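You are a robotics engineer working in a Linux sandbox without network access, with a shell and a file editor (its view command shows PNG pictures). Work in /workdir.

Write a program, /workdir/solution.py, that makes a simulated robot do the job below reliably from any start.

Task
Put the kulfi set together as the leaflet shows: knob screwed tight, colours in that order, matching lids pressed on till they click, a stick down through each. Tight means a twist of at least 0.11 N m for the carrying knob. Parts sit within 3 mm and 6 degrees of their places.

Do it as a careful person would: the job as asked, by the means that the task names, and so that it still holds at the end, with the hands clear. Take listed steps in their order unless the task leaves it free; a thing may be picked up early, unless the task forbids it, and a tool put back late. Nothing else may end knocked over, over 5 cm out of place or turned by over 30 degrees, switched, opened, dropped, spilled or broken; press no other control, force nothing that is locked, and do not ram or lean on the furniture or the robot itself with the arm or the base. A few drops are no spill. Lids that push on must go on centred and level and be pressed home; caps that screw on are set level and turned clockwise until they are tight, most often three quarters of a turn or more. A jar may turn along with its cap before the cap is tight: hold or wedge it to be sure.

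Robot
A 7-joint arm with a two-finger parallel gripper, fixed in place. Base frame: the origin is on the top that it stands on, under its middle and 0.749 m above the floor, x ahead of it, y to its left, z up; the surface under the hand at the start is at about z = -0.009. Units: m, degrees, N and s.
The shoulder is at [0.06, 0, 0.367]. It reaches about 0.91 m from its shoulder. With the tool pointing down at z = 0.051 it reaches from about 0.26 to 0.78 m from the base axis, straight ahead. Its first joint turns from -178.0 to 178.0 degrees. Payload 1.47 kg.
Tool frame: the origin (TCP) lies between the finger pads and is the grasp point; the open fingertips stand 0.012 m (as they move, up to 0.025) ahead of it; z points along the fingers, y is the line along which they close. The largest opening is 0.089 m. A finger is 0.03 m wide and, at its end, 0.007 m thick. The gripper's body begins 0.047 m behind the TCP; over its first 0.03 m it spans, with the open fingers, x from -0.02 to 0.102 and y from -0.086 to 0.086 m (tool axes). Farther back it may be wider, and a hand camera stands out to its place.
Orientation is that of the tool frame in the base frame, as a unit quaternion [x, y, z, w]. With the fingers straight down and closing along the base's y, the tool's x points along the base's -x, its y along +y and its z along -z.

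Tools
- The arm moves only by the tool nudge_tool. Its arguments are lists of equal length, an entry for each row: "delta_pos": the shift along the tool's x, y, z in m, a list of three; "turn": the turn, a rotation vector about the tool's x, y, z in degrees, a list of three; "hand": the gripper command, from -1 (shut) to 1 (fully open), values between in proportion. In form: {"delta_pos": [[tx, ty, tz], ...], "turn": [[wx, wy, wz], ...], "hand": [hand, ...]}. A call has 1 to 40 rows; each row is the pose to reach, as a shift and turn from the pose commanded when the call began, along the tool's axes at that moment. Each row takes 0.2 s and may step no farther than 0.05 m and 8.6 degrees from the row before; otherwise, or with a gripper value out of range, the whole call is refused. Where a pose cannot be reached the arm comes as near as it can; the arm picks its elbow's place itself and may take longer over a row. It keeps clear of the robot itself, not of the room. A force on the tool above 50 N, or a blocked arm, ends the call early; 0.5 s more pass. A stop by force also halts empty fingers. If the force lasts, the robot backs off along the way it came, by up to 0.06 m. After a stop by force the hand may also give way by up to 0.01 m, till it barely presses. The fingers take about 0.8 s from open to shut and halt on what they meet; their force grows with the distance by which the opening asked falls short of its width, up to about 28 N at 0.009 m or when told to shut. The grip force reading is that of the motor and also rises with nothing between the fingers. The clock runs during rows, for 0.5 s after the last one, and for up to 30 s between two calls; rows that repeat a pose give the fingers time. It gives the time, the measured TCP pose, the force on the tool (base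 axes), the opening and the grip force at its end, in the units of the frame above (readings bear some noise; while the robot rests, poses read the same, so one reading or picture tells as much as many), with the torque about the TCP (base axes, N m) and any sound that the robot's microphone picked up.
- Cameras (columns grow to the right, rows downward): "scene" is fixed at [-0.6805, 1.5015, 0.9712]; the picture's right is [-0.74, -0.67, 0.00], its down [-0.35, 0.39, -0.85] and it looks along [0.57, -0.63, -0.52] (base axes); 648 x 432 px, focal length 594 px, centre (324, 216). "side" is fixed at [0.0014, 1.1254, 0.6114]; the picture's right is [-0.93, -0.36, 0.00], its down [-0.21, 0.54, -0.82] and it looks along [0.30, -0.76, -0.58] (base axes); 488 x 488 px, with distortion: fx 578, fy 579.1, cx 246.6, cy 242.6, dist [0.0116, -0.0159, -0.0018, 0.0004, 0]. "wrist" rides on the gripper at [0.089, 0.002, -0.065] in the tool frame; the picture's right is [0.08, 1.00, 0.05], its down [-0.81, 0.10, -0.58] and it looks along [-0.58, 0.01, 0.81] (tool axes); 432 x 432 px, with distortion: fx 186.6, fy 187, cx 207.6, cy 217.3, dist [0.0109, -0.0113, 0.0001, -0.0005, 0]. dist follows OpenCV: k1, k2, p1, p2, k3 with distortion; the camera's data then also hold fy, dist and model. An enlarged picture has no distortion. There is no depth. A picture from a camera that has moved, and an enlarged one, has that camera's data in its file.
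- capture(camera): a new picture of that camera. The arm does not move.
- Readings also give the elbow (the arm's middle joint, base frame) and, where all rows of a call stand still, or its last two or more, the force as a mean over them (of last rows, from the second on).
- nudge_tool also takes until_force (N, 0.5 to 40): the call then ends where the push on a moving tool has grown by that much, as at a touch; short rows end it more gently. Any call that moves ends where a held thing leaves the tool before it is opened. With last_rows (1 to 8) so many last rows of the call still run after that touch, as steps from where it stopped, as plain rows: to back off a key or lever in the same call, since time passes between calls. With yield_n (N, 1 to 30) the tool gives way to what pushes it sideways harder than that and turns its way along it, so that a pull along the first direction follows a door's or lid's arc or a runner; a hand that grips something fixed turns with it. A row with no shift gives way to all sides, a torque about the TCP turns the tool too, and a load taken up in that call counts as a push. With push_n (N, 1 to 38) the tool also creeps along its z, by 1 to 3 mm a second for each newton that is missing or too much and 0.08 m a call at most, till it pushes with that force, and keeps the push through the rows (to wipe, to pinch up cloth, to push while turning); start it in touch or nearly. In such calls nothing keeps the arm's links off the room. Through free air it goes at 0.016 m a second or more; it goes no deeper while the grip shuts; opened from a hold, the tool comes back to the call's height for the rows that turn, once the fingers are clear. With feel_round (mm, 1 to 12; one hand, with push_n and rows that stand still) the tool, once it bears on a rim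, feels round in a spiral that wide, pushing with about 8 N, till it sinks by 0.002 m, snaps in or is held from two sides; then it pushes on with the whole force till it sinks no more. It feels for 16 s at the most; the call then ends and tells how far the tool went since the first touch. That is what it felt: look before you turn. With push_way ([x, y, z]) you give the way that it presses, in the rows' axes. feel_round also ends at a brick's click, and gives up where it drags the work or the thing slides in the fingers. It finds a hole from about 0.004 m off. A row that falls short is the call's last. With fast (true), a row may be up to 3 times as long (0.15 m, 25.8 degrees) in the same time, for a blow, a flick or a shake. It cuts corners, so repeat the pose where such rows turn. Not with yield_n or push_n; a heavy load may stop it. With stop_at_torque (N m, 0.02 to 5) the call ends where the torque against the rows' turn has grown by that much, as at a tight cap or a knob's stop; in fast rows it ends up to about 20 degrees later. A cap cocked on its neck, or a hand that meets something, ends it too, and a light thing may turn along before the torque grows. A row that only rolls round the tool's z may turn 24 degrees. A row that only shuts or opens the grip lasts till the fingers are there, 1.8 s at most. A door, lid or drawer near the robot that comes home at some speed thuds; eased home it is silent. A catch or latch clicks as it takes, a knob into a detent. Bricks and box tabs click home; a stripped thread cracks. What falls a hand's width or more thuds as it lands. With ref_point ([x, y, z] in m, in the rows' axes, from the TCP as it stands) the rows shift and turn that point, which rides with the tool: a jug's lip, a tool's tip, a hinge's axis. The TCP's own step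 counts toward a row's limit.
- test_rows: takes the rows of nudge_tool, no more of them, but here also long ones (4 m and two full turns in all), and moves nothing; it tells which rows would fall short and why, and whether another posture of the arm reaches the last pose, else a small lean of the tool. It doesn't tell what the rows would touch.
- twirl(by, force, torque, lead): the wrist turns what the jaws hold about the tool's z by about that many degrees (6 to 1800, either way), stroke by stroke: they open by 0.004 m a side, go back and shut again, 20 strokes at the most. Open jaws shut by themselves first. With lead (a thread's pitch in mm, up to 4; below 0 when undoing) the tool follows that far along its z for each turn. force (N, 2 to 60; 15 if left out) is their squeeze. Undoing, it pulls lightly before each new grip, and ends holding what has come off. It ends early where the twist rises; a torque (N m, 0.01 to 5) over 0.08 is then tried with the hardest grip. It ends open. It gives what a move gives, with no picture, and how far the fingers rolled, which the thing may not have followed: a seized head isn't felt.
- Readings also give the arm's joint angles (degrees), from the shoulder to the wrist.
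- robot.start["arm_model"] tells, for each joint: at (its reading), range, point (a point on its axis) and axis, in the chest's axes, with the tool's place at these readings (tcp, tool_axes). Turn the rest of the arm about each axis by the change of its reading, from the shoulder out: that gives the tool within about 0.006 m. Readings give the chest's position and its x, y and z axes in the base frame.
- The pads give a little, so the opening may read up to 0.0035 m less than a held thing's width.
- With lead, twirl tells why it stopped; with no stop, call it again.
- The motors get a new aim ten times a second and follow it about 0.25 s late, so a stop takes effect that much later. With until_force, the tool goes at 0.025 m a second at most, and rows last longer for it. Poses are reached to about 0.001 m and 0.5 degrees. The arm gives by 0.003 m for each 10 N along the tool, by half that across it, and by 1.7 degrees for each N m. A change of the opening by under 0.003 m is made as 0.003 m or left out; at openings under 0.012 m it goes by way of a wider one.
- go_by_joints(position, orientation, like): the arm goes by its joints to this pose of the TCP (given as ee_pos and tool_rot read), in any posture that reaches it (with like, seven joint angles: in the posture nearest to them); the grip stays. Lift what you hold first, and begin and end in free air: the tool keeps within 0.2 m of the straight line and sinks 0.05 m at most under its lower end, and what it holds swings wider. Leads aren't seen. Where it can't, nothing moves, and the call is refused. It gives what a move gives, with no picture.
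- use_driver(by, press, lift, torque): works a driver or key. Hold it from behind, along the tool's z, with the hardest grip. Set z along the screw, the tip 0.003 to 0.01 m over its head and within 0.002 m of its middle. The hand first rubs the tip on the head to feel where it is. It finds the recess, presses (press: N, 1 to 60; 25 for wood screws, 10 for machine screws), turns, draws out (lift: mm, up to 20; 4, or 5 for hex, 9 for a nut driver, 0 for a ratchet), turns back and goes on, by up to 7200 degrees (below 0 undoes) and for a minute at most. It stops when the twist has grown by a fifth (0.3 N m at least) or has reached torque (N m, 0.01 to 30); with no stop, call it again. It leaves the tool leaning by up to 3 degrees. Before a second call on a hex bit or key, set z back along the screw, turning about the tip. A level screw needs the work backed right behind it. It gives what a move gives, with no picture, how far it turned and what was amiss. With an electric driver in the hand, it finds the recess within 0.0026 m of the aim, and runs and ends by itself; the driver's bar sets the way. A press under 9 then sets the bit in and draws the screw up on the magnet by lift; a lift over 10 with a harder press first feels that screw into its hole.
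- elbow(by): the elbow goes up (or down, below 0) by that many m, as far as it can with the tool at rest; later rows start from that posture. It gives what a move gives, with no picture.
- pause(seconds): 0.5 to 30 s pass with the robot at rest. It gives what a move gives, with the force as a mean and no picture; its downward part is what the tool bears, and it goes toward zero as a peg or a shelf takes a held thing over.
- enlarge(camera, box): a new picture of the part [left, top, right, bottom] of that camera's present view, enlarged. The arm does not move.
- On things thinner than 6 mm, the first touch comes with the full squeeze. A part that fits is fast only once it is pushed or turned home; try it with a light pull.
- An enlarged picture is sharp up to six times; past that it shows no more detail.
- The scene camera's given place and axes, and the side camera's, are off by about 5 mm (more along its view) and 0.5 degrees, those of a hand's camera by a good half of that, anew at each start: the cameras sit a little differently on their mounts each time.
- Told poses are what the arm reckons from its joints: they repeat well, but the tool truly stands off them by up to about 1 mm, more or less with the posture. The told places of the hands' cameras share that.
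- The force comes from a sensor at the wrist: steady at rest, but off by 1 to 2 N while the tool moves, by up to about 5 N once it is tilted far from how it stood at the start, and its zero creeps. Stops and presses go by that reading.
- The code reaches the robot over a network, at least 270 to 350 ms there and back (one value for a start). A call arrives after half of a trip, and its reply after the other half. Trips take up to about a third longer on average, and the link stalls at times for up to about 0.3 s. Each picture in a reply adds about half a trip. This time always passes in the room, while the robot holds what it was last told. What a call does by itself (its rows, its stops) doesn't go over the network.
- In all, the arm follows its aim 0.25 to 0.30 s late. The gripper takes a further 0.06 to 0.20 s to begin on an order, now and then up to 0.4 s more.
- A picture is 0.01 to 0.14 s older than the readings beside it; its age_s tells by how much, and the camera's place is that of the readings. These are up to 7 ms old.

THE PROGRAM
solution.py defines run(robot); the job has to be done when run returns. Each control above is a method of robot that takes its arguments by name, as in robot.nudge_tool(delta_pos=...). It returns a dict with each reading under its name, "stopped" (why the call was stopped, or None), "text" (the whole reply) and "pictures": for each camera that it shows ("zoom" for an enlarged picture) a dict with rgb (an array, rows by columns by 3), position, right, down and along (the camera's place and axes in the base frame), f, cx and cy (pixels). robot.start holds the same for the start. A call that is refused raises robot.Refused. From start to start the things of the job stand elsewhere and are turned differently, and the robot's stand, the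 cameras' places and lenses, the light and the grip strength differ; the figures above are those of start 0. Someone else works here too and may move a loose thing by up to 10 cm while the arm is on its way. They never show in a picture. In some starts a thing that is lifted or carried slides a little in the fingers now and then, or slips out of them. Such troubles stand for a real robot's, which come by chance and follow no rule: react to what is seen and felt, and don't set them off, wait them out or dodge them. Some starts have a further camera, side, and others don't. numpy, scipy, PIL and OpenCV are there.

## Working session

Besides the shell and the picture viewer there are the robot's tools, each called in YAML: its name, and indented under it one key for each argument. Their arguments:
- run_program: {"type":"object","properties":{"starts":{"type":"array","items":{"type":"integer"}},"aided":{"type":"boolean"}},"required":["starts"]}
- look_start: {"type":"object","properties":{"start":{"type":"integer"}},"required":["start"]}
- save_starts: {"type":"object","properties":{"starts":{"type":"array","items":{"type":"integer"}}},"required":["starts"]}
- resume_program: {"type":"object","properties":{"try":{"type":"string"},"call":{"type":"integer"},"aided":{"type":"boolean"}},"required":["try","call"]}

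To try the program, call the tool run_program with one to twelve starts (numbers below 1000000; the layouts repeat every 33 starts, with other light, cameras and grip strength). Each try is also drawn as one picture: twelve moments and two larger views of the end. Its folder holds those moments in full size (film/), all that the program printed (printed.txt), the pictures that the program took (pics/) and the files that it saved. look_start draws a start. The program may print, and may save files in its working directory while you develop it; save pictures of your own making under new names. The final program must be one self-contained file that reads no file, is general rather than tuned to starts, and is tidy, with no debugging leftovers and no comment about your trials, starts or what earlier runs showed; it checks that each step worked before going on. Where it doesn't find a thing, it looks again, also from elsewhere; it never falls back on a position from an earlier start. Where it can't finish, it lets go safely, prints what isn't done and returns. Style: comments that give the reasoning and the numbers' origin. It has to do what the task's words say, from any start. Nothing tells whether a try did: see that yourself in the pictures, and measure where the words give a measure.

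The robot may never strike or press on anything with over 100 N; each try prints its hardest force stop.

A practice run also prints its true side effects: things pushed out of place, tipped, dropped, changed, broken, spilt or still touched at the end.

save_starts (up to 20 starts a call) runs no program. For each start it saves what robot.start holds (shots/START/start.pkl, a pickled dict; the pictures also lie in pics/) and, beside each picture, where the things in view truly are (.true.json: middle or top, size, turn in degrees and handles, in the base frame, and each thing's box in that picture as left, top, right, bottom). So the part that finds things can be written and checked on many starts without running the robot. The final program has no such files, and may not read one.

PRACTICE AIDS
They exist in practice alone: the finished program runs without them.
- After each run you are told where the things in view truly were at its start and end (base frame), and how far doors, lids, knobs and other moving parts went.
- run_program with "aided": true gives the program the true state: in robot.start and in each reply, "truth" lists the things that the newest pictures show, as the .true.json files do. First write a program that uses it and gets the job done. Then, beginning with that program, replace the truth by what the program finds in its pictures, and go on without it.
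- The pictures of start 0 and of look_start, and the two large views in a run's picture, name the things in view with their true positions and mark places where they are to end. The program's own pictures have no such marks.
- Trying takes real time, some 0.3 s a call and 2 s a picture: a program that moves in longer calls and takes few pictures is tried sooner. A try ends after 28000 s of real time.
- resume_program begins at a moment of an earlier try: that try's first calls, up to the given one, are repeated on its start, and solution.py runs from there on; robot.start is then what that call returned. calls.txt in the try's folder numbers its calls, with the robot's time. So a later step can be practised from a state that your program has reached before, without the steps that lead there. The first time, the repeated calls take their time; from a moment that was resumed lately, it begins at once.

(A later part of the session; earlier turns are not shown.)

```bash
cd /workdir && cat src/h_job.py
```

```text
# ------------------------------------------------------------------------------------------ job

SWEEP_STEP = 23
SWEEP = np.arange(-130, 101, SWEEP_STEP)    # bearings from the shoulder that take in the whole table
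TIGHT = 0.2             # N m: the task's 0.11, and as much again for the sensor's error
ATTEMPTS = 10           # at each step


class Job:
    """The leaflet's steps, one after the other."""

    def __init__(self, robot):
        self.arm = Arm(robot)
        self.camera = Camera(robot, self.arm)
        self.scene = self.planner = None
        self.route = None       # the way that the hand last came down, while it is down
        self.held = None        # the part in the fingers, in the tool frame
        self.origin = None      # the route by which it can be put back
        self.free_force = self.arm.force    # the force's reading with nothing in touch

    # ---- getting about

    def room(self, points):
        """How far points are within the space that is free for travelling."""
        if self.scene is None:      # the leaflet and the wall begin beyond this radius
            around = 0.47 - norm(level(points - SHOULDER))
        else:
            around = self.scene.room(points) - 0.03
        return np.min([around, robot_room(points) - 0.01, points[..., 2] - (CRUISE - 0.02)], axis=0)

    def outline(self):
        """Points on the hand and its load, in the tool frame."""
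        return np.concatenate([hand_corners(self.arm.gap)] + ([self.held.rim_points()[::6]] if self.held else []))

    def travel(self, joints):
        self.rise()
        self.arm.travel(joints, self.outline(), self.room)

    def approach(self, route):
        """Travel to a route's gate and come down to hover."""
        with self.planner.trying(route):
            self.travel(route.joints)
            if not self.arm.reaches([route.hover, route.grip - 0.008 * UP], route.rot):
                raise Setback("the way down is out of reach")
            self.route = route
            self.arm.move(route.hover, step=0.02, still=2)

    def hover(self):
        """Go back up to the height from which the hand looks."""
        arm, way = self.arm, self.route.hover - self.route.grip
        if arm.aim[2] < self.route.hover[2] - MM:
            arm.move(arm.aim + way * (self.route.hover[2] - arm.aim[2]) / way[2], step=0.012, still=2)

    def rise(self):
        """Go back up to cruising height by the way that the hand came."""
        if self.route and norm(self.arm.pos - self.route.gate) > 0.015:
            self.hover()
            self.arm.move(self.route.gate, self.route.rot, step=0.025)
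        self.route = None

    # ---- looking

    def go_to_look(self, pos, rot):
        """Go to the first of these poses that suits the arm; tells whether that worked."""
        self.rise()
        cost, joints = easiest(pos, rot)
        points = placed(self.outline(), pos, rot)
        tight = (self.room(points) if self.scene else points[..., 2] - (CRUISE - 0.02)).min(axis=-1) < 0
        cost += effort(self.arm.joints, joints) + 3 * abs(WRIST_SIDE) + (np.arange(len(pos)) + UNFIT * tight)[:, None]
        try:
            if cost.min() < UNFIT:
                self.travel(joints[np.unravel_index(cost.argmin(), cost.shape)])
                self.arm.rest()
        except Slipped:
            raise
        except Setback:
            return False
        return cost.min() < UNFIT

    def sweep(self, bearings, radii=(0.37,)):
        """Pictures of the table from high up, a near and a far one from each of these places."""
        views = []
        if heading(self.arm.pos - SHOULDER) > np.mean(bearings):
            bearings = bearings[::-1]
        for bearing, radius in itertools.product(bearings, radii):
            # Held sideways, the camera sees from the robot's foot out to the arm's reach.
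            rot = about("z", bearing) @ about("y", -10) @ tool_axes(90, 18)
            eyes = level(SHOULDER) + radius * toward(bearing) + np.outer([0.53, 0.49], UP)
            if self.go_to_look(eyes - rot @ self.camera.place, rot):
                for outward in (-9, 31):
                    views.append(self.camera.zoom(eyes[0] - about("z", bearing) @ about("y", -outward) @ UP, 0.45))
        if not views:
            raise Setback("the arm gets to no place from which to look")
        return views

    def circle(self, middle, radius):
        """Pictures of a place from all round, at two leans and several distances."""
        views = []
        for yaw, lean, distance in ((-130, 18, 0.36), (-75, 0, 0.26), (0, 0, 0.3), (75, 0, 0.26), (130, 18, 0.36)):
            rot = tool_axes(heading(middle - SHOULDER) + yaw, lean)
            places = [self.camera.standpoint(middle, rot, distance + more) for more in (0, 0.05, 0.1, 0.15)]
            if self.go_to_look(np.array(places), rot):
                views.append(self.camera.zoom(middle, radius))
        return views

    def study(self):
        """Find the stand, calibrate the camera on it, read the leaflet and find the parts."""
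        self.arm.move(level(self.arm.pos) + 0.42 * UP)      # well above the leaflet
        for offset in (0, 8, -8, 4):
            try:
                views = self.sweep(SWEEP + offset)
                stand = find_stand(views)
                stand, mount_error = calibrate(stand, self.circle(stand.point(45 * UP), 0.11))
                for view in views:
                    view.correct(mount_error)
                self.scene = Scene(stand, views)
            except Setback as setback:
                trouble = setback
            else:
                self.camera.mount_error = mount_error
                self.planner = Planner(self.scene, self.arm)
                self.scene.take_stock(views)
                return
        raise trouble

    def look_round(self, shape, attempt):
        """Find the stand and the loose parts again, and any of this shape that have fallen.  Each
        attempt looks from other places."""
        scene = self.scene
        bearings = SWEEP + wrap(9 * attempt, SWEEP_STEP)
        bearings = bearings[abs(bearings - heading(scene.stand.foot - SHOULDER)) < 110]
        views = self.sweep(bearings) if attempt < 3 else self.sweep(bearings, (0.33, 0.55))
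        scene.follow_stand(views, 0.12)
        close = self.circle(scene.stand.point(45 * UP), 0.11)
        if close:
            scene.follow_stand(close, 0.01)
        scene.take_stock(views + close)
        missing = scene.missing(shape, self.held)
        strays = scene.strays(shape, views + close, missing) if missing else []
        # It takes close views from the side to tell which way up a part lies, and at what slope.
        for _ in range(3):
            best = plainest(part for part in strays if missing[part.colour])
            close = best and self.circle(best.middle, 0.09)
            if close:
                part = plainest(fit_widely(part, close, 4, shift=2 * MM, turn=3, pivot=part.middle, reach=4 * MM)
                                for part in filter(best.same, strays))
                if part.match > SEEN - 0.05:
                    scene.admit([scene.coloured(part, close)], missing)
            strays = [part for part in strays if best and not best.same(part)]

    def close_up(self, thing, margin):
        """A picture of as much of a thing as stands out of what holds it."""
        points = thing.rim_points()
        points = points[thing.local(points)[:, 2] > thing.sunk]
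        return self.camera.zoom(points.mean(axis=0), norm(points - points.mean(axis=0)).max() + margin)

    def measure(self, thing):
        """A thing as a close picture shows it, with its plainest rim in the right place."""
        seen = fit_widely(thing, [self.close_up(thing, 0.02)], 4, shift=(1.5 * MM, 1.5 * MM, MM), turn=1,
                          pivot=thing.head, reach=4 * MM)
        if seen.match < GLIMPSED or norm(level(seen.head - thing.head)) > 5 * MM:
            raise Unseen(f"the {thing.name} is not where it should be")
        return seen

    def recheck(self, part):
        """A loose part as it shows from the hovering hand, which also notices new neighbours."""
        scene = self.scene
        if part.sunk == HOLE_DEPTH:
            scene.find_sticks([self.camera.zoom(scene.block.point(80 * UP), 0.1)], scene.block.foot, 0.15)
            seen = next(filter(part.same, scene.loose), None)
        else:
            view = self.camera.zoom(part.middle, 0.085)
            scene.forget(part)
            if part.tilt:       # its pose is known better than one picture tells it
                seen = fit(part, [view], (MM, MM, 0), (0, 0, 1), pivot=part.middle, reach=3 * MM)
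            else:
                seen = fit_widely(part, [view], 4, shift=3 * MM, reach=6 * MM)
                if seen.match < SEEN:       # it may stand askew on a tray's rim
                    seen = fit_widely(part, [view], 6, shift=3 * MM, turn=6, pivot=part.middle, reach=6 * MM)
            if seen.match > (GLIMPSED if part.tilt else SEEN):
                scene.loose.append(seen)
                for shape in (MOULD, LID):
                    scene.admit(scene.standing(shape, [view], part.foot, 0.13), Counter(list(HUES)))
        if seen not in scene.loose or norm(level(seen.middle - part.middle)) > 8 * MM:
            raise Unseen(f"the {part.name} is no longer where it was")
        return seen

    def measure_held(self):
        """See how the part sits in the fingers; tells whether that is about as it was gripped."""
        part = self.carried()
        if part.shape is STICK and not self.route.has_view:     # they hide a stick that they hold crosswise
            return True
        seen = (fit_held_stick if part.shape is STICK else fit_held)(part, self.close_up(part, 0.012), self.arm.rot)
        if seen.match > GLIMPSED:
            self.hold(seen)
        return seen.match > GLIMPSED

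    # ---- handling

    def hold(self, part):
        self.held = replace(part, sunk=BARE).moved(-self.arm.pos, self.arm.rot.T, self.arm.pos)

    def carried(self):
        """The held part in the base frame."""
        return self.held.moved(self.arm.pos, self.arm.rot)

    def pose_for(self, goal):
        """The TCP and tool axes that bring the held part to `goal`."""
        part = self.carried()
        turn = swing(part.axis, goal.axis)
        return goal.foot + turn @ (self.arm.pos - part.foot), turn @ self.arm.rot

    def straddle(self, part):
        """Come down round a part from hovering, with a last look before the fingers get to it."""
        arm, route = self.arm, self.route
        pos, rot = grip_pose(part, route.yaw, route.lean)
        if self.planner.room(pos, rot, part) < -MM:
            raise Setback(f"something now stands beside the {part.name}")
        arm.move(pos + 0.04 * unit(route.hover - route.grip), rot, step=0.02, still=2)
        if not part.lying:      # a lying part may show edge on from here
            self.measure(part)
        # Beside a lying stick the fingertips feel for the table.  Beside other parts they may come down
        # on something low, such as a tray's rim, as long as they get past the waist.
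        flat = part.lying and part.shape is STICK
        if arm.feel(pos - flat * 3 * MM * UP, force=5, step=0.001 if part.lying else 0.005):
            tips = self.outline() @ arm.rot[2] + arm.pos[2]
            if tips.min() > max(part.waist[2] - 3 * MM, part.bottom + 3 * MM):
                raise Setback(f"the fingers met something on the way to the {part.name}")
            if flat:
                return part.moved(arm.pos - pos)
            arm.move(arm.aim + MM * UP)
        return part

    def close(self, part):
        arm = self.arm
        arm.set_gap(max(part.width - MM * HANDLING[part.shape].squeeze, 0))
        if not max(part.width - 4.2 * MM, 1.5 * MM) < arm.opening < part.width + 3 * MM:    # the pads give a little
            arm.set_gap(part.width + FINGER_ROOM)
            raise Setback(f"the fingers missed the {part.name}")
        arm.held_width = arm.opening
        self.hold(part)

    def let_go(self):
        part, self.held = self.held, None
        self.arm.set_gap(part.width + FINGER_ROOM)

    def choose(self, seat):
        """The route to a part that suits this seat, and the poses to which it can be taken so."""
        def rank(part):
            # What has fallen on the stand is in the way.  Taking the nearest part frees the way to
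            # the rest, and lying parts need the most room.
            return not self.scene.over_stand(part), part.lying, norm(part.foot - SHOULDER)

        def options():
            parts = sorted((part for part in self.scene.loose if part.name == seat.name), key=rank)
            yield from ((part, [seat]) for part in parts if part.shape is seat.shape)
            for part in parts:      # one that lies on its head or hemmed in has to be laid down anew
                for tilt in (*HANDLING[part.shape].righted, HANDLING[part.shape].fallen):
                    yield part, self.scene.free_poses(part, tilt)

        trouble = f"no {seat.name} is in sight"
        for part, goals in options():
            poses = [part]
            if part.lying and part.shape is STICK:      # its ends are alike
                poses.append(part.moved(0, part.rot @ about("x", 180) @ part.rot.T, part.middle))
            try:
                return self.planner.route(poses, LEANS if seat in goals and not part.lying else FALLEN_LEANS, goals=goals), goals
            except Setback as setback:
                trouble = setback
        raise Unseen(trouble)

    def fetch(self, seat):
        """Pick up a part that suits this seat."""
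        self.rise()
        route, goals = self.choose(seat)
        self.arm.set_gap(route.part.width + FINGER_ROOM)
        self.approach(route)
        with self.planner.trying(route):
            part = self.straddle(self.recheck(route.part))
            self.close(part)
        self.scene.forget(part)
        self.origin = replace(route, part=part)
        if seat not in goals:
            self.origin = self.planner.route(goals, [route.lean], setting=True)
            self.put_back()
            raise Unseen(f"the {part.name} could only be laid down anew")
        if part.shape is not STICK and not part.tilt:
            self.scene.vacated.append(part.foot)

    def put_back(self):
        """Set the held part down on the table."""
        route = self.origin
        self.approach(route)
        self.measure_held()
        pos, rot = self.pose_for(route.part)
        self.arm.move(pos + route.hover - route.grip, rot)
        self.arm.feel(pos - 0.008 * UP)
        self.let_go()
        self.scene.loose.append(route.part)

    def lower(self, seat, offset):
        """Set the held part down on its seat, upright; tells whether it went in all the way."""
        arm, entry = self.arm, seat.scale * MM * HANDLING[seat.shape].entry
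        home, rot = self.pose_for(seat.moved(offset))
        arm.move(home + (entry + 0.015) * UP, rot, step=0.015)
        # Friction leaves the arm a little off its aim, and alike all the way down.
        arm.move(home + (entry + 0.005) * UP, step=0.004)
        home = home + level(arm.aim - arm.pos)
        met = entry > 0.02 and (arm.feel(home + (entry - 0.014) * UP) or arm.feel(home + 0.008 * UP, force=5, step=0.005))
        met = met or arm.feel(home - 0.008 * UP)
        # A knob on its stud's chamfer, or a mould on its socket's rim, stops over 3 mm high.  A stick
        # that is through its lid finds the rest of the way.
        high = seat.foot[2] + (entry - 0.02 if seat.shape is STICK else 2.5 * MM)
        if self.carried().foot[2] > high and seat.shape is not STICK:
            self.measure_held()     # it may just have slid down in the fingers
        if met and self.carried().foot[2] < high:
            return True
        if seat.shape is KNOB:      # if it holds against a light pull, its thread has caught after all
            arm.move(arm.aim + 3 * MM * UP, step=MM, still=2)
            if arm.force[2] < self.free_force[2] - 3:
                arm.move(arm.aim - 3 * MM * UP, step=MM)
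                return True
        arm.move(level(arm.aim) + (home[2] + entry + 0.008) * UP, step=0.01)
        return False

    def set_down(self, stack):
        """Carry the held part to the top of a stack and seat it there."""
        arm, shape = self.arm, self.held.shape
        handling = HANDLING[shape]
        lean = np.degrees(np.arctan2(self.held.axis[0], -self.held.axis[2]))
        self.approach(self.planner.route([seat_on(stack, shape)], [lean], setting=True))
        # Where a part stops high, it is looked at again, and then tried round about the aim.
        around = toward(np.array([180, 0, 120, 300, 240, 60]) + self.route.yaw)
        for offsets in ([0 * UP], [0 * UP, *around], [0 * UP, *(1.9 * around @ about("z", 30))]):
            self.hover()
            seat = seat_on(stack[:-1] + [self.measure(stack[-1])] if self.route.has_view else stack, shape)
            arm.feel(*self.pose_for(seat.moved(MM * (seat.scale * handling.entry + 20) * UP)), force=5, step=0.005)
            arm.rest()
            in_sight = self.measure_held()
            self.free_force = arm.force
            for offset in offsets:
                if self.lower(seat, 1.2 * MM * handling.play * offset):
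                    return seat
            if not in_sight and shape is not STICK:
                raise Unseen(f"the {shape.name} sits askew in the fingers")
        self.planner.failed.append(self.route)
        raise Unseen(f"the {shape.name} does not go into its seat")

    def press(self):
        """Press the held lid down till it snaps.  Push fits take up to 35 N."""
        arm = self.arm
        for _ in range(25):
            push = arm.force - self.free_force
            if "snap" in arm.heard or push[2] > 41:
                break
            # The arm yields sideways as it presses; following that force keeps the stand in place.
            arm.move(arm.aim - 1.5 * MM * UP + 0.15 * MM * level(push), still=2)
        arm.move(arm.aim + 0.3 * MM * push[2] * UP)
        if "snap" not in arm.heard:
            raise Setback("the lid did not snap")

    def turn_knob(self, slack):
        """Turn the held knob by half a turn at most; tells whether it got tight.  `slack` is the torque's
        reading with nothing in touch."""
        arm = self.arm
        # Stops come late, so the turn is slow, lest the thread be strained.
        if arm.roll(180, step=4.6, advance=0.5 * MM, stop_at_torque=0.08):
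            for _ in range(8):
                arm.roll(2, still=2)
                if arm.moment[2] - slack > TIGHT:
                    return True
        return False

    def free_rings(self):
        """Where the robot's plate overhangs a ring, carry the stand out from under it by the held knob.
        The table is free toward the leaflet, and 0.04 m leave the stand within its place."""
        arm, scene = self.arm, self.scene
        shifts = np.outer(np.linspace(0, 0.04, 21), unit(level(scene.leaflet.rot[:, 1])))
        room = robot_room(scene.stand.point(RINGS) + shifts[:, None]).min(axis=1)
        shift = shifts[np.minimum(room, 0.036).argmax()]        # a lid's radius and 10 mm
        if shift.any():
            for way in (6 * MM * UP, shift, -6 * MM * UP):
                arm.move(arm.aim + way, step=0.002, still=2)
            scene.move_stand(scene.stand.moved(shift))

    def screw(self, stack):
        """Turn the knob down by half turns till it is tight."""
        arm, knob = self.arm, stack[-1]
        self.rise()
        arm.set_gap(knob.width + FINGER_ROOM)
        self.approach(self.planner.route([knob], [0], roll=-90))
        with self.planner.trying(self.route):
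            self.straddle(knob.moved(level(self.measure(knob).head - knob.head)))
        start = arm.aim_rot
        for _ in range(24):     # the thread has five to eight turns of 1 mm
            slack = arm.moment[2]
            self.close(stack[-1])
            try:
                if self.turn_knob(slack):
                    return self.free_rings()
            finally:
                self.let_go()
            stack[-1] = stack[-1].moved(-0.5 * MM * UP)
            arm.roll(-angle_between(start[:, 0], arm.aim_rot[:, 0]))
        raise Setback("the knob does not get tight")

    def inspect(self, stack):
        """See that the part last fitted on a stack sits there, now that the hand has let go."""
        if not (self.route and self.route.has_view):
            self.approach(self.planner.route(stack[-1:], LEANS, setting=True))
        self.hover()
        try:
            self.measure(stack[-1])
        except Unseen:
            if stack[-1].shape in (MOULD, STICK):       # knob and lids are known to be fast
                stack.pop()
            raise

    def fit_part(self, stack, shape):
        """Fetch a part, fit it on the stack, and see that it sits there."""
        if stack[-1].shape is not shape:
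            if not self.held:
                self.fetch(seat_on(stack, shape))
            self.arm.heard = ""
            seat = self.set_down(stack)
            if shape is LID:
                self.press()
            self.let_go()
            stack.append(seat)
        if shape is KNOB:
            self.screw(stack)
        self.inspect(stack)

    def persist(self, stack, shape):
        """Carry out one step.  After a setback the part is gripped anew.  If something was not where
        it should be, or setbacks go on, everything is looked at again."""
        lost = False
        for attempt in range(ATTEMPTS):
            try:
                if self.held and self.origin.part.sunk != HOLE_DEPTH:       # the block's holes are too tight for that
                    self.put_back()
                if lost:
                    self.look_round(shape, attempt)
                    lost = False
                return self.fit_part(stack, shape)
            except Setback as setback:
                print(f"Setback with a {shape.name}: {setback}.")
                trouble, lost = setback, lost or isinstance(setback, Unseen) or attempt % 3 == 2
                if isinstance(setback, Slipped):
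                    self.held = None
        raise trouble

    def steps(self):
        """The leaflet's steps as (stack, shape of the part that goes on it)."""
        centre, *rings = self.scene.stacks
        rings.sort(key=lambda stack: norm(stack[0].foot - SHOULDER))
        by_step = sorted(rings, key=lambda stack: self.scene.step_colours.index(stack[0].colour))
        return ([(centre, KNOB)] + [(ring, MOULD) for ring in by_step]
                + [(ring, LID) for ring in rings[::-1]] + [(ring, STICK) for ring in rings])

    def withdraw(self):
        """Leave the hand empty and clear of everything."""
        with contextlib.suppress(Setback):
            if self.held:
                self.put_back()
        with contextlib.suppress(Setback):
            self.rise()


def run(robot):
    job, steps = Job(robot), []
    try:
        job.study()
        steps = job.steps()
        while steps:
            job.persist(*steps[0])
            steps.pop(0)
    except (Setback, robot.Refused) as trouble:
        left = Counter(shape.name for _, shape in steps)
        print(f"Stopped: {trouble}.  Not fitted:", ", ".join(f"{count} x {name}" for name, count in left.items()) or "all")
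    job.withdraw()
```

```bash
cd /workdir && cat src/g_plan.py && sed -n 71,261p src/f_scene.py
```

```text
# ------------------------------------------------------------------------------------- planning

CRUISE = 0.21           # the hand and its load travel above this; the sticks reach 0.175 m
TRAY_RIM = 0.016
FINGER_ROOM = 0.010     # the fingers open this much wider than the part
PAD_HALF = 0.015        # half a finger's width
YAWS = np.arange(-180.0, 180, 10)
FALLEN_YAWS = np.array([0.0, 25, -25, 180, 155, -155])      # about its axis; the table allows no more
LEANS = np.arange(-30.0, 21, 5)             # with more, the fingers hide the seat from the camera
FALLEN_LEANS = np.arange(-130.0, 131, 5)    # a lying part has to be taken across its axis


def hand_boxes(gap):
    """Boxes (box, axis, low or high) in the tool frame that hold the hand, from pictures of it."""
    g = gap / MM / 2
    # From and to, in mm: x, y, and the height over the fingertips.
    finger = [(-15, 15, g, g + 7.5, 0, 42), (-8, 8, g, g + 15, 11, 42), (-15, 15, g, g + 28, 42, 52),
              (-15, 15, g, g + 39, 52, 63), (-15, 15, g, g + 50, 63, 90)]
    body = [(-28, 28, -54, 54, 66, 100), (-39, 39, -54, 54, 100, 300), (-62, -36, -20, 20, 100, 150)]
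    camera = [(70, 112, -14, 14, 76, 115), (35, 80, -14, 14, 105, 160)]
    boxes = MM * np.concatenate([finger, np.multiply(finger, (1, 1, -1, -1, 1, 1)), body, camera]).reshape(-1, 3, 2)
    boxes[:, 2] = finger_reach(gap) - boxes[:, 2]
    return np.sort(boxes)


def hand_corners(gap):
    return np.array([corner for box in hand_boxes(gap) for corner in itertools.product(*box)])


def placed(points, pos, rot):
    """Points of the tool frame in the base frame, for one pose or many."""
    return pos[..., None, :] + points @ inverse(rot)


def hand_room(pos, rot, gap, points):
    """How far the hand stays from these points, up to 0.02 m."""
    boxes = hand_boxes(gap).astype(np.float32)
    corners = placed(hand_corners(gap), pos, rot).reshape(-1, 3)
    points = points[np.all((points > corners.min(axis=0) - 0.02) & (points < corners.max(axis=0) + 0.02), axis=-1)]
    local = ((points - pos[..., None, :]) @ rot).astype(np.float32)
    near = np.all((local > boxes[..., 0].min(axis=0) - 0.02) & (local < boxes[..., 1].max(axis=0) + 0.02), axis=-1)
    room, local = np.full(near.shape, 0.02), local[near]
    room[near] = np.min([np.maximum(low - local, local - high).max(axis=-1) for low, high in inverse(boxes)], axis=0)
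    return room.min(axis=-1, initial=0.02)


def grip_pose(part, yaw, lean):
    """The TCP and tool axes at which the pads hold `part`, for one yaw and lean or many.

    The lean counts from the part's axis, and the yaw for a lying part from that axis's heading.
    """
    handling, waist = HANDLING[part.shape], part.waist
    rot = swing(UP, part.axis) @ tool_axes(yaw + part.lying * heading(part.axis), lean)
    x, z = rot[..., 0], rot[..., 2]
    # The pads have to stay over a floor: what the part rests on, or 2 mm over a lid's top.  Where
    # there is little room, leaning pads take the waist so near their lower corners that they cover it.
    if part.shape is LID:
        normal, room = part.axis, MM * handling.depth
    else:
        normal, room = UP, waist[2] - part.bottom - ((part.width + FINGER_ROOM) / 2 + 0.007) * abs(rot[..., 2, 1:2])
    side, down = (x @ normal)[..., None], np.maximum(-z @ normal, 1e-3)[..., None]
    inset = np.minimum(PAD_HALF, room / 2 / np.maximum(abs(side), 1e-3))
    depth = np.minimum(MM * handling.depth, (room - inset * abs(side)) / down)
    return waist + np.sign(side) * (PAD_HALF - inset) * x + (depth - finger_reach(part.width)) * z, rot


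@dataclass
class Route:
    """The hand's way down to a part or a seat."""
    part: Thing             # as it stands at the bottom
    grip: np.ndarray        # the TCP there,
    hover: np.ndarray       # where it looks from,
    gate: np.ndarray        # and at cruising height
    rot: np.ndarray
    joints: np.ndarray      # at the gate
    yaw: float
    lean: float
    cost: float

    @property
    def has_view(self):
        return LEANS[0] - 3 < self.lean < LEANS[-1] + 3


class Routes:
    """The routes to one place, by yaw, lean and family of postures, and what each costs."""

    def __init__(self, planner, part, leans, setting):
        self.part, handling = part, HANDLING[part.shape]
        self.yaws, self.leans = FALLEN_YAWS if part.lying else YAWS, np.array(leans)
        grip, self.rot = grip_pose(part, self.yaws[:, None], self.leans)
        back = -self.rot[..., 2]
        if setting:     # from 65 mm over its mouth, the part leaves the seat in sight
            hover = grip + MM * (handling.entry + 65) * UP
        else:           # low parts are lifted along the fingers, which leads away from the plate
            hover = grip + MM * handling.lift * (back if part.lying or part.shape in (KNOB, LID) else UP)
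        # At cruising height the arm reaches less far out.
        out = level(hover - SHOULDER)
        gate = hover + (np.clip(norm(out), 0, 0.66) - norm(out))[..., None] * unit(out)
        lowest = placed(hand_corners(part.width), 0 * grip, self.rot)[..., 2].min(axis=-1)
        gate[..., 2] = np.maximum(CRUISE + np.maximum(norm(grip - part.foot), -lowest), hover[..., 2])
        self.places = np.array([grip, hover, gate])

        strains, joints = easiest(self.places, self.rot)
        self.joints = joints[2]
        self.cost = strains.max(axis=0) + effort(joints[:-1], joints[1:]).sum(axis=0) + 0.6 * abs(WRIST_SIDE)
        wrist = forward(np.nan_to_num(joints[:2]))[2][-1]       # its housing is 0.06 m in radius
        self.cost += UNFIT * ((wrist[..., 2] < 0.17) | (planner.scene.room(wrist) < 0.07)).any(axis=0)
        room = np.min([planner.room(grip + share * (hover - grip), self.rot, part) for share in (0, 0.4, 1)], axis=0)
        # Pads that lean by over 20 degrees would hold a lying stick by their very corners.
        tilt, limit = angle_between(back, UP), 105 if setting else 21 if part.lying and part.shape is STICK else 55
        self.cost += (4 * np.maximum(1 - room / 0.012, 0) ** 2 + tilt / 20 + UNFIT * ((room < 0) | (tilt > limit)))[..., None]
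        for route in planner.failed:
            alike = (norm(grip - route.grip) < 0.02) & (angle_between(self.rot[..., 1], route.rot[:, 1]) < 22)
            self.cost[alike & (abs(self.leans - route.lean) < 25), family(route.joints)] += 3

    def cheapest(self):
        yaw, lean, kin = np.unravel_index(self.cost.argmin(), self.cost.shape)
        return Route(self.part, *self.places[:, yaw, lean], self.rot[yaw, lean], self.joints[yaw, lean, kin],
                     self.yaws[yaw], self.leans[lean], self.cost.min())


class Planner:
    """Chooses how the hand comes at the parts."""

    def __init__(self, scene, arm):
        self.scene, self.arm = scene, arm
        self.failed = []        # routes that did not work; others are preferred to them

    @contextlib.contextmanager
    def trying(self, route):
        """Note this route as failed if there is a setback on it, other than a slip."""
        try:
            yield
        except Setback as setback:
            if not isinstance(setback, Slipped):
                self.failed.append(route)
            raise

    def room(self, pos, rot, part):
        """How far the hand stays from everything but `part`, when it is opened for that part."""
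        gap = part.width + FINGER_ROOM
        points = np.concatenate([self.scene.obstacles(part), ROBOT_EDGES])
        things = hand_room(pos, rot, gap, points[points[:, 2] > part.waist[2] - 3 * MM] if part.lying else points)
        corners = placed(hand_corners(gap), pos, rot)
        # Only the fingertips may reach into a tray, or in under the edge of the robot's plate.
        upper = corners[..., hand_corners(gap)[:, 2] < 0, :]
        edges = np.minimum(upper[..., 2] - self.scene.table - TRAY_RIM, robot_room(upper))
        return np.min([things, edges.min(axis=-1), self.scene.room(corners).min(axis=-1) - 0.01], axis=0)

    def route(self, poses, leans, setting=False, goals=None, roll=None):
        """The easiest route to a part in any of these poses, or for `setting` it down so.

        A part keeps its lean in the fingers, so with `goals` the lean has to suit one of those poses
        too, and the wrist had best turn over before the part is taken.  With `roll`, the last joint
        is to stand near that angle.
        """
        options = [Routes(self, pose, leans, setting) for pose in poses]
        for routes in options:
            routes.cost += effort(self.arm.joints, routes.joints)
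            if goals is not None:
                onward = np.full((len(leans), FAMILIES), UNFIT)
                for goal in goals:
                    onward = np.minimum(onward, Routes(self, goal, leans, True).cost.min(axis=0))
                routes.cost += (onward[:, None] + 3 * abs(WRIST_SIDE[:, None] - WRIST_SIDE)).min(axis=-1)
            if roll is not None:
                routes.cost += np.nan_to_num((routes.joints[..., 6] - roll) / 20) ** 2
        route = min((routes.cheapest() for routes in options), key=lambda route: route.cost)
        if route.cost >= UNFIT:
            raise Setback(f"the hand finds no way to the {route.part.name}")
        return route
class Scene:
    """What is known of the things on the table."""

    def __init__(self, stand, views):
        self.scale, self.table = stand.scale, stand.foot[2]
        self.leaflet = find_leaflet(views, stand)
        self.white = np.median(shades(self.leaflet, BLANK_PAPER, 5, views), axis=0)
        self.step_colours = [self.colour(self.leaflet, spots, 3, views) for spots in STEP_MOULDS]
        ring_colours = [self.colour(self.leaflet, disc, 6, views) for disc in FROM_ABOVE]
        if sorted(self.step_colours) != sorted(HUES) or sorted(ring_colours) != sorted(2 * self.step_colours):
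            raise Setback("the leaflet's colours could not be read")

        # The rings are alike; they are counted from the reader's right, as in the view from above.
        right = heading(self.leaflet.rot[:, 0])
        stand = replace(stand, rot=about("z", right + wrap(heading(stand.rot[:, 0]) - right, 60)), colour="black")
        rings = [Thing(RING, stand.point(ring), self.scale, colour=colour) for ring, colour in zip(RINGS, ring_colours)]
        self.stacks = [[base] for base in [stand] + rings]
        self.block = None
        self.loose = []
        self.vacated = []       # places on the table from which parts have been taken

    @property
    def stand(self):
        return self.stacks[0][0]

    @property
    def things(self):
        return sum(self.stacks, self.loose)

    def colour(self, thing, spots, radii, views):
        return colour_name(tint(shades(thing, spots, radii, views)) / self.white)

    def ground(self, point):
        return level(point) + (self.table + TRAY_FLOOR) * UP

    def take_stock(self, views):
        """Find anew all the parts that stand on the table."""
        self.loose, self.block = [], None
        self.find_sticks(views, self.stand.foot, 0.6)
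        for shape in (LID, KNOB, MOULD):
            self.admit(self.standing(shape, views, self.stand.foot, 0.65), self.missing(shape))

    def missing(self, shape, held=None):
        """The colours of those parts of this shape whose places are not known."""
        wanted = Counter({KNOB: ["black"], STICK: 6 * [""]}.get(shape, 2 * list(HUES)))
        return wanted - Counter(thing.colour for thing in self.things + [held] if thing and thing.shape.name == shape.name)

    def admit(self, parts, wanted):
        """Add the clearest of these parts to those known, as many of each colour as are wanted."""
        for part in sorted(parts, key=lambda part: -part.match):
            if wanted[part.colour] > 0 and not any(map(part.same, self.things)):
                wanted[part.colour] -= 1
                self.loose.append(part)

    def forget(self, part):
        self.loose = [other for other in self.loose if not part.same(other)]

    def over_stand(self, part):
        return norm(level(self.stand.local(part.middle))) < 90

    def coloured(self, part, views):
        """The part with the colour that the views show, or with "?" for a colour that it can't have."""
        if part.shape is STICK:
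            bamboo = self.colour(part, np.outer(np.arange(max(part.sunk, 0) + 5, 146, 5), UP), 0, views) == "yellow"
            return replace(part, colour="" if bamboo or part.sunk > 0 else "?")
        centre, radius = (part.local(part.middle), 10) if part.lying else part.shape.rims[0][:2]
        # In bright light a lid keeps its colour only in the shade of its spout.
        radii = [0.75 * radius] + [4, 6, 8] * (part.shape is LID)
        return replace(part, colour=self.colour(part, centre, radii, views) or "?")

    def standing(self, shape, views, middle, half):
        """The parts of this shape that plainly stand on the table round `middle`."""
        for guess in spot(shape, views, self.ground(middle), half, [self.scale])[:20]:
            near = clearest(views, guess.head)
            part = fit(guess, near, 3 * MM, reach=4 * MM)
            on_table = abs(part.foot[2] - self.table) < 0.012 and robot_room(part.foot) > -0.02
            if part.match > PLAIN and on_table and not self.over_stand(part):
                yield self.coloured(part, near)

    def strays(self, shape, views, wanted):
        """Parts of this shape and the wanted colours that seem to have dropped into a seat, or to
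        lie on the table or the stand."""
        mouths = [stack[-1].head for stack in self.stacks if stack[-1].shape is MOULD]

        def likely(parts, slack):
            for part in parts:
                # What shows under the rings is a reflection in the stand's foot.
                floor = self.table + (0.05 if self.over_stand(part) and part.sunk == BARE else -0.008)
                in_the_open = min(robot_room(part.middle) + 0.02, self.room(part.middle), part.bottom - floor) > -slack
                # An open mould's mouth looks much like an upturned lid.
                in_mould = any(norm(level(part.middle - mouth)) < 0.02 and part.middle[2] < mouth[2] for mouth in mouths)
                if in_the_open and not in_mould and not any(map(part.same, self.things)):
                    part = self.coloured(part, clearest(views, part.middle))
                    if wanted[part.colour]:
                        yield part

        guesses = []
        for look in filter(None, (shape, UPTURNED.get(shape))):
            ground = self.ground(self.stand.foot)
            guesses += itertools.islice(likely(spot_fallen(look, views, ground, 0.7, self.scale), 0.005), 30)
            if shape is not STICK:      # it may stand askew on a tray's rim
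                guesses += itertools.islice(likely(spot(look, views, ground, 0.7, [self.scale]), 0.005), 4)
            for height in SHELVES:
                shelved = spot_fallen(look, views, self.stand.point(height * UP), 0.2, self.scale)
                guesses += itertools.islice(likely(filter(self.over_stand, shelved), 0.005), 2)
        parts = [fit_widely(guess, clearest(views, guess.middle, 4), 3, shift=3 * MM, turn=6, pivot=guess.middle,
                            reach=4 * MM) for guess in guesses]
        for seat in (seat_on(stack, shape) for stack in self.stacks if NEXT_PART.get(stack[-1].shape) is shape):
            parts.append(fit(seat, clearest(views, seat.middle, 4), MM, 1, pivot=seat.middle, reach=3 * MM))
        return list(likely((part for part in parts if part.match > GLIMPSED), 0))

    def find_sticks(self, views, middle, half):
        """Find the block round `middle`, and the sticks that stand in it."""
        known = [part for part in self.loose if part.sunk == HOLE_DEPTH]
        self.loose = [part for part in self.loose if part not in known]
        turns = about("z", np.arange(0, 180, 3))
        points, tangents = BLOCK.outline(500 * UP)
        top = self.scale * MM * HOLES[0, 2] * UP
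        curves = [(self.scale * MM * points @ turn.T, tangents @ turn.T) for turn in turns]
        blocks = [fit(Thing(BLOCK, place - top, self.scale, turns[k]), clearest(views, place), 3 * MM, (0, 0, 2),
                      reach=4 * MM) for place, k in Plan(views, self.ground(middle) + top, half).find(curves)[:4]]
        block = plainest(blocks)
        if block is None or block.match < SEEN:
            return
        self.block = block
        # The holes let the sticks lean by up to 4 degrees.
        leans = about("x", np.arange(-4, 4.1, 0.3))[:, None] @ about("y", np.arange(-4, 4.1, 0.3))
        leans = leans[angle_between(leans[..., 2], UP) < 4]
        sticks = []
        for waist in block.point(HOLES - HOLE_DEPTH / 3 * UP):
            near = clearest(views, waist + 0.07 * UP)
            feet = waist - self.scale * MM * HOLE_DEPTH * 2 / 3 * leans[..., 2]
            stick = best_pose(Thing(STICK, feet[0], self.scale, sunk=HOLE_DEPTH), near, feet, leans)
            sticks.append(fit(stick, near, (0.7 * MM, 0.7 * MM, 0.3 * MM), 1, pivot=waist, reach=1.5 * MM))
        # From straight above, an empty hole looks like a stick's end.  So no more sticks are taken
        # than are left, and those known before come first.
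        sticks = [stick for stick in sticks if stick.match > GLIMPSED]
        self.admit([stick for stick in sticks if any(map(stick.same, known))], self.missing(STICK))
        self.admit(sticks, self.missing(STICK))

    def follow_stand(self, views, half):
        """Find the stand again, with all that is on it: somebody may have moved it by `half`."""
        stand, mark = self.stand, self.stacks[0][-1]
        tops = [[part for part in stack if part.shape is not STICK][-1] for stack in self.stacks]
        rims = [(stand.local(top.point(centre)), radius, part)
                for top in tops for centre, radius, part in top.shape.rims[:3] if centre[2] > top.sunk]
        whole = replace(stand, shape=Shape("set", rims))
        found = []
        for guess in [mark] + spot(mark.shape, views, mark.foot, half + 0.1, [self.scale])[:5]:
            near = clearest(views, guess.head, 5)
            foot = stand.foot + level(guess.foot - mark.foot)
            guess = best_pose(replace(whole, foot=foot), near, foot, about("z", np.arange(-30, 30)) @ stand.rot)
            found.append(fit(guess, near, (3 * MM, 3 * MM, 0), (0, 0, 2), reach=4 * MM))
        whole = plainest(found)
        if whole.match < GLIMPSED:
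            raise Unseen("the stand is not in sight")
        self.move_stand(whole)

    def move_stand(self, now):
        """Note that the stand, with all that is on it, has the pose of `now`."""
        stand = self.stand
        for stack in self.stacks:
            stack[:] = [part.moved(now.foot - stand.foot, now.rot @ stand.rot.T, stand.foot) for part in stack]

    def free_poses(self, part, tilt):
        """Poses with this tilt for laying a part down.  The table is known to be flat only where it
        lies now, where other parts have been taken from, and between the lids on their tray."""
        others = level(self.obstacles(part))
        lids = [lid.foot for lid in self.loose if lid.shape is LID and not lid.tilt]
        spots = self.vacated + [part.middle] * (not self.over_stand(part))
        spots += [np.mean(group, axis=0) for size in (2, 3) for group in itertools.combinations(lids, size)]
        roomy = sorted(spots, key=lambda place: -min(norm(others - level(place)).min(), robot_room(place)))[:5]
        laid = replace(part, rot=about("y", tilt), sunk=BARE)
        laid = laid.moved(-level(laid.middle) - laid.bottom * UP)
        poses = [laid.moved(self.ground(place), turn) for place in roomy for turn in about("z", np.arange(0, 360, 45 if tilt else 360))]
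        gaps = [min(norm(level(pose.rim_points()[::6, None]) - others).min(), 0.04) for pose in poses]
        return [pose for pose, gap in zip(poses, gaps) if gap > max(0.6 * max(gaps), 0.008)]      # it may roll a little

    def obstacles(self, but):
        """Points on the edges of whatever else stands on the table."""
        points = [thing.rim_points() for thing in self.things if not but.same(thing)]
        if self.block:
            points += [self.block.point(np.linspace(*ends, 20)) for ends in BLOCK.lines]
        return np.concatenate(points)

    def room(self, points):
        """How far points are from the leaflet, and from the wall, 0.17 m or more behind its foot."""
        x, _, front = np.moveaxis(MM * self.leaflet.local(points), -1, 0)
        leaflet = np.max([front, abs(x) - 0.21, points[..., 2] - self.leaflet.point((0, 305, 0))[2]], axis=0)
        wall = 0.17 - (points - self.leaflet.foot) @ unit(level(self.leaflet.rot[:, 1]))
        return np.minimum(leaflet, wall)
```

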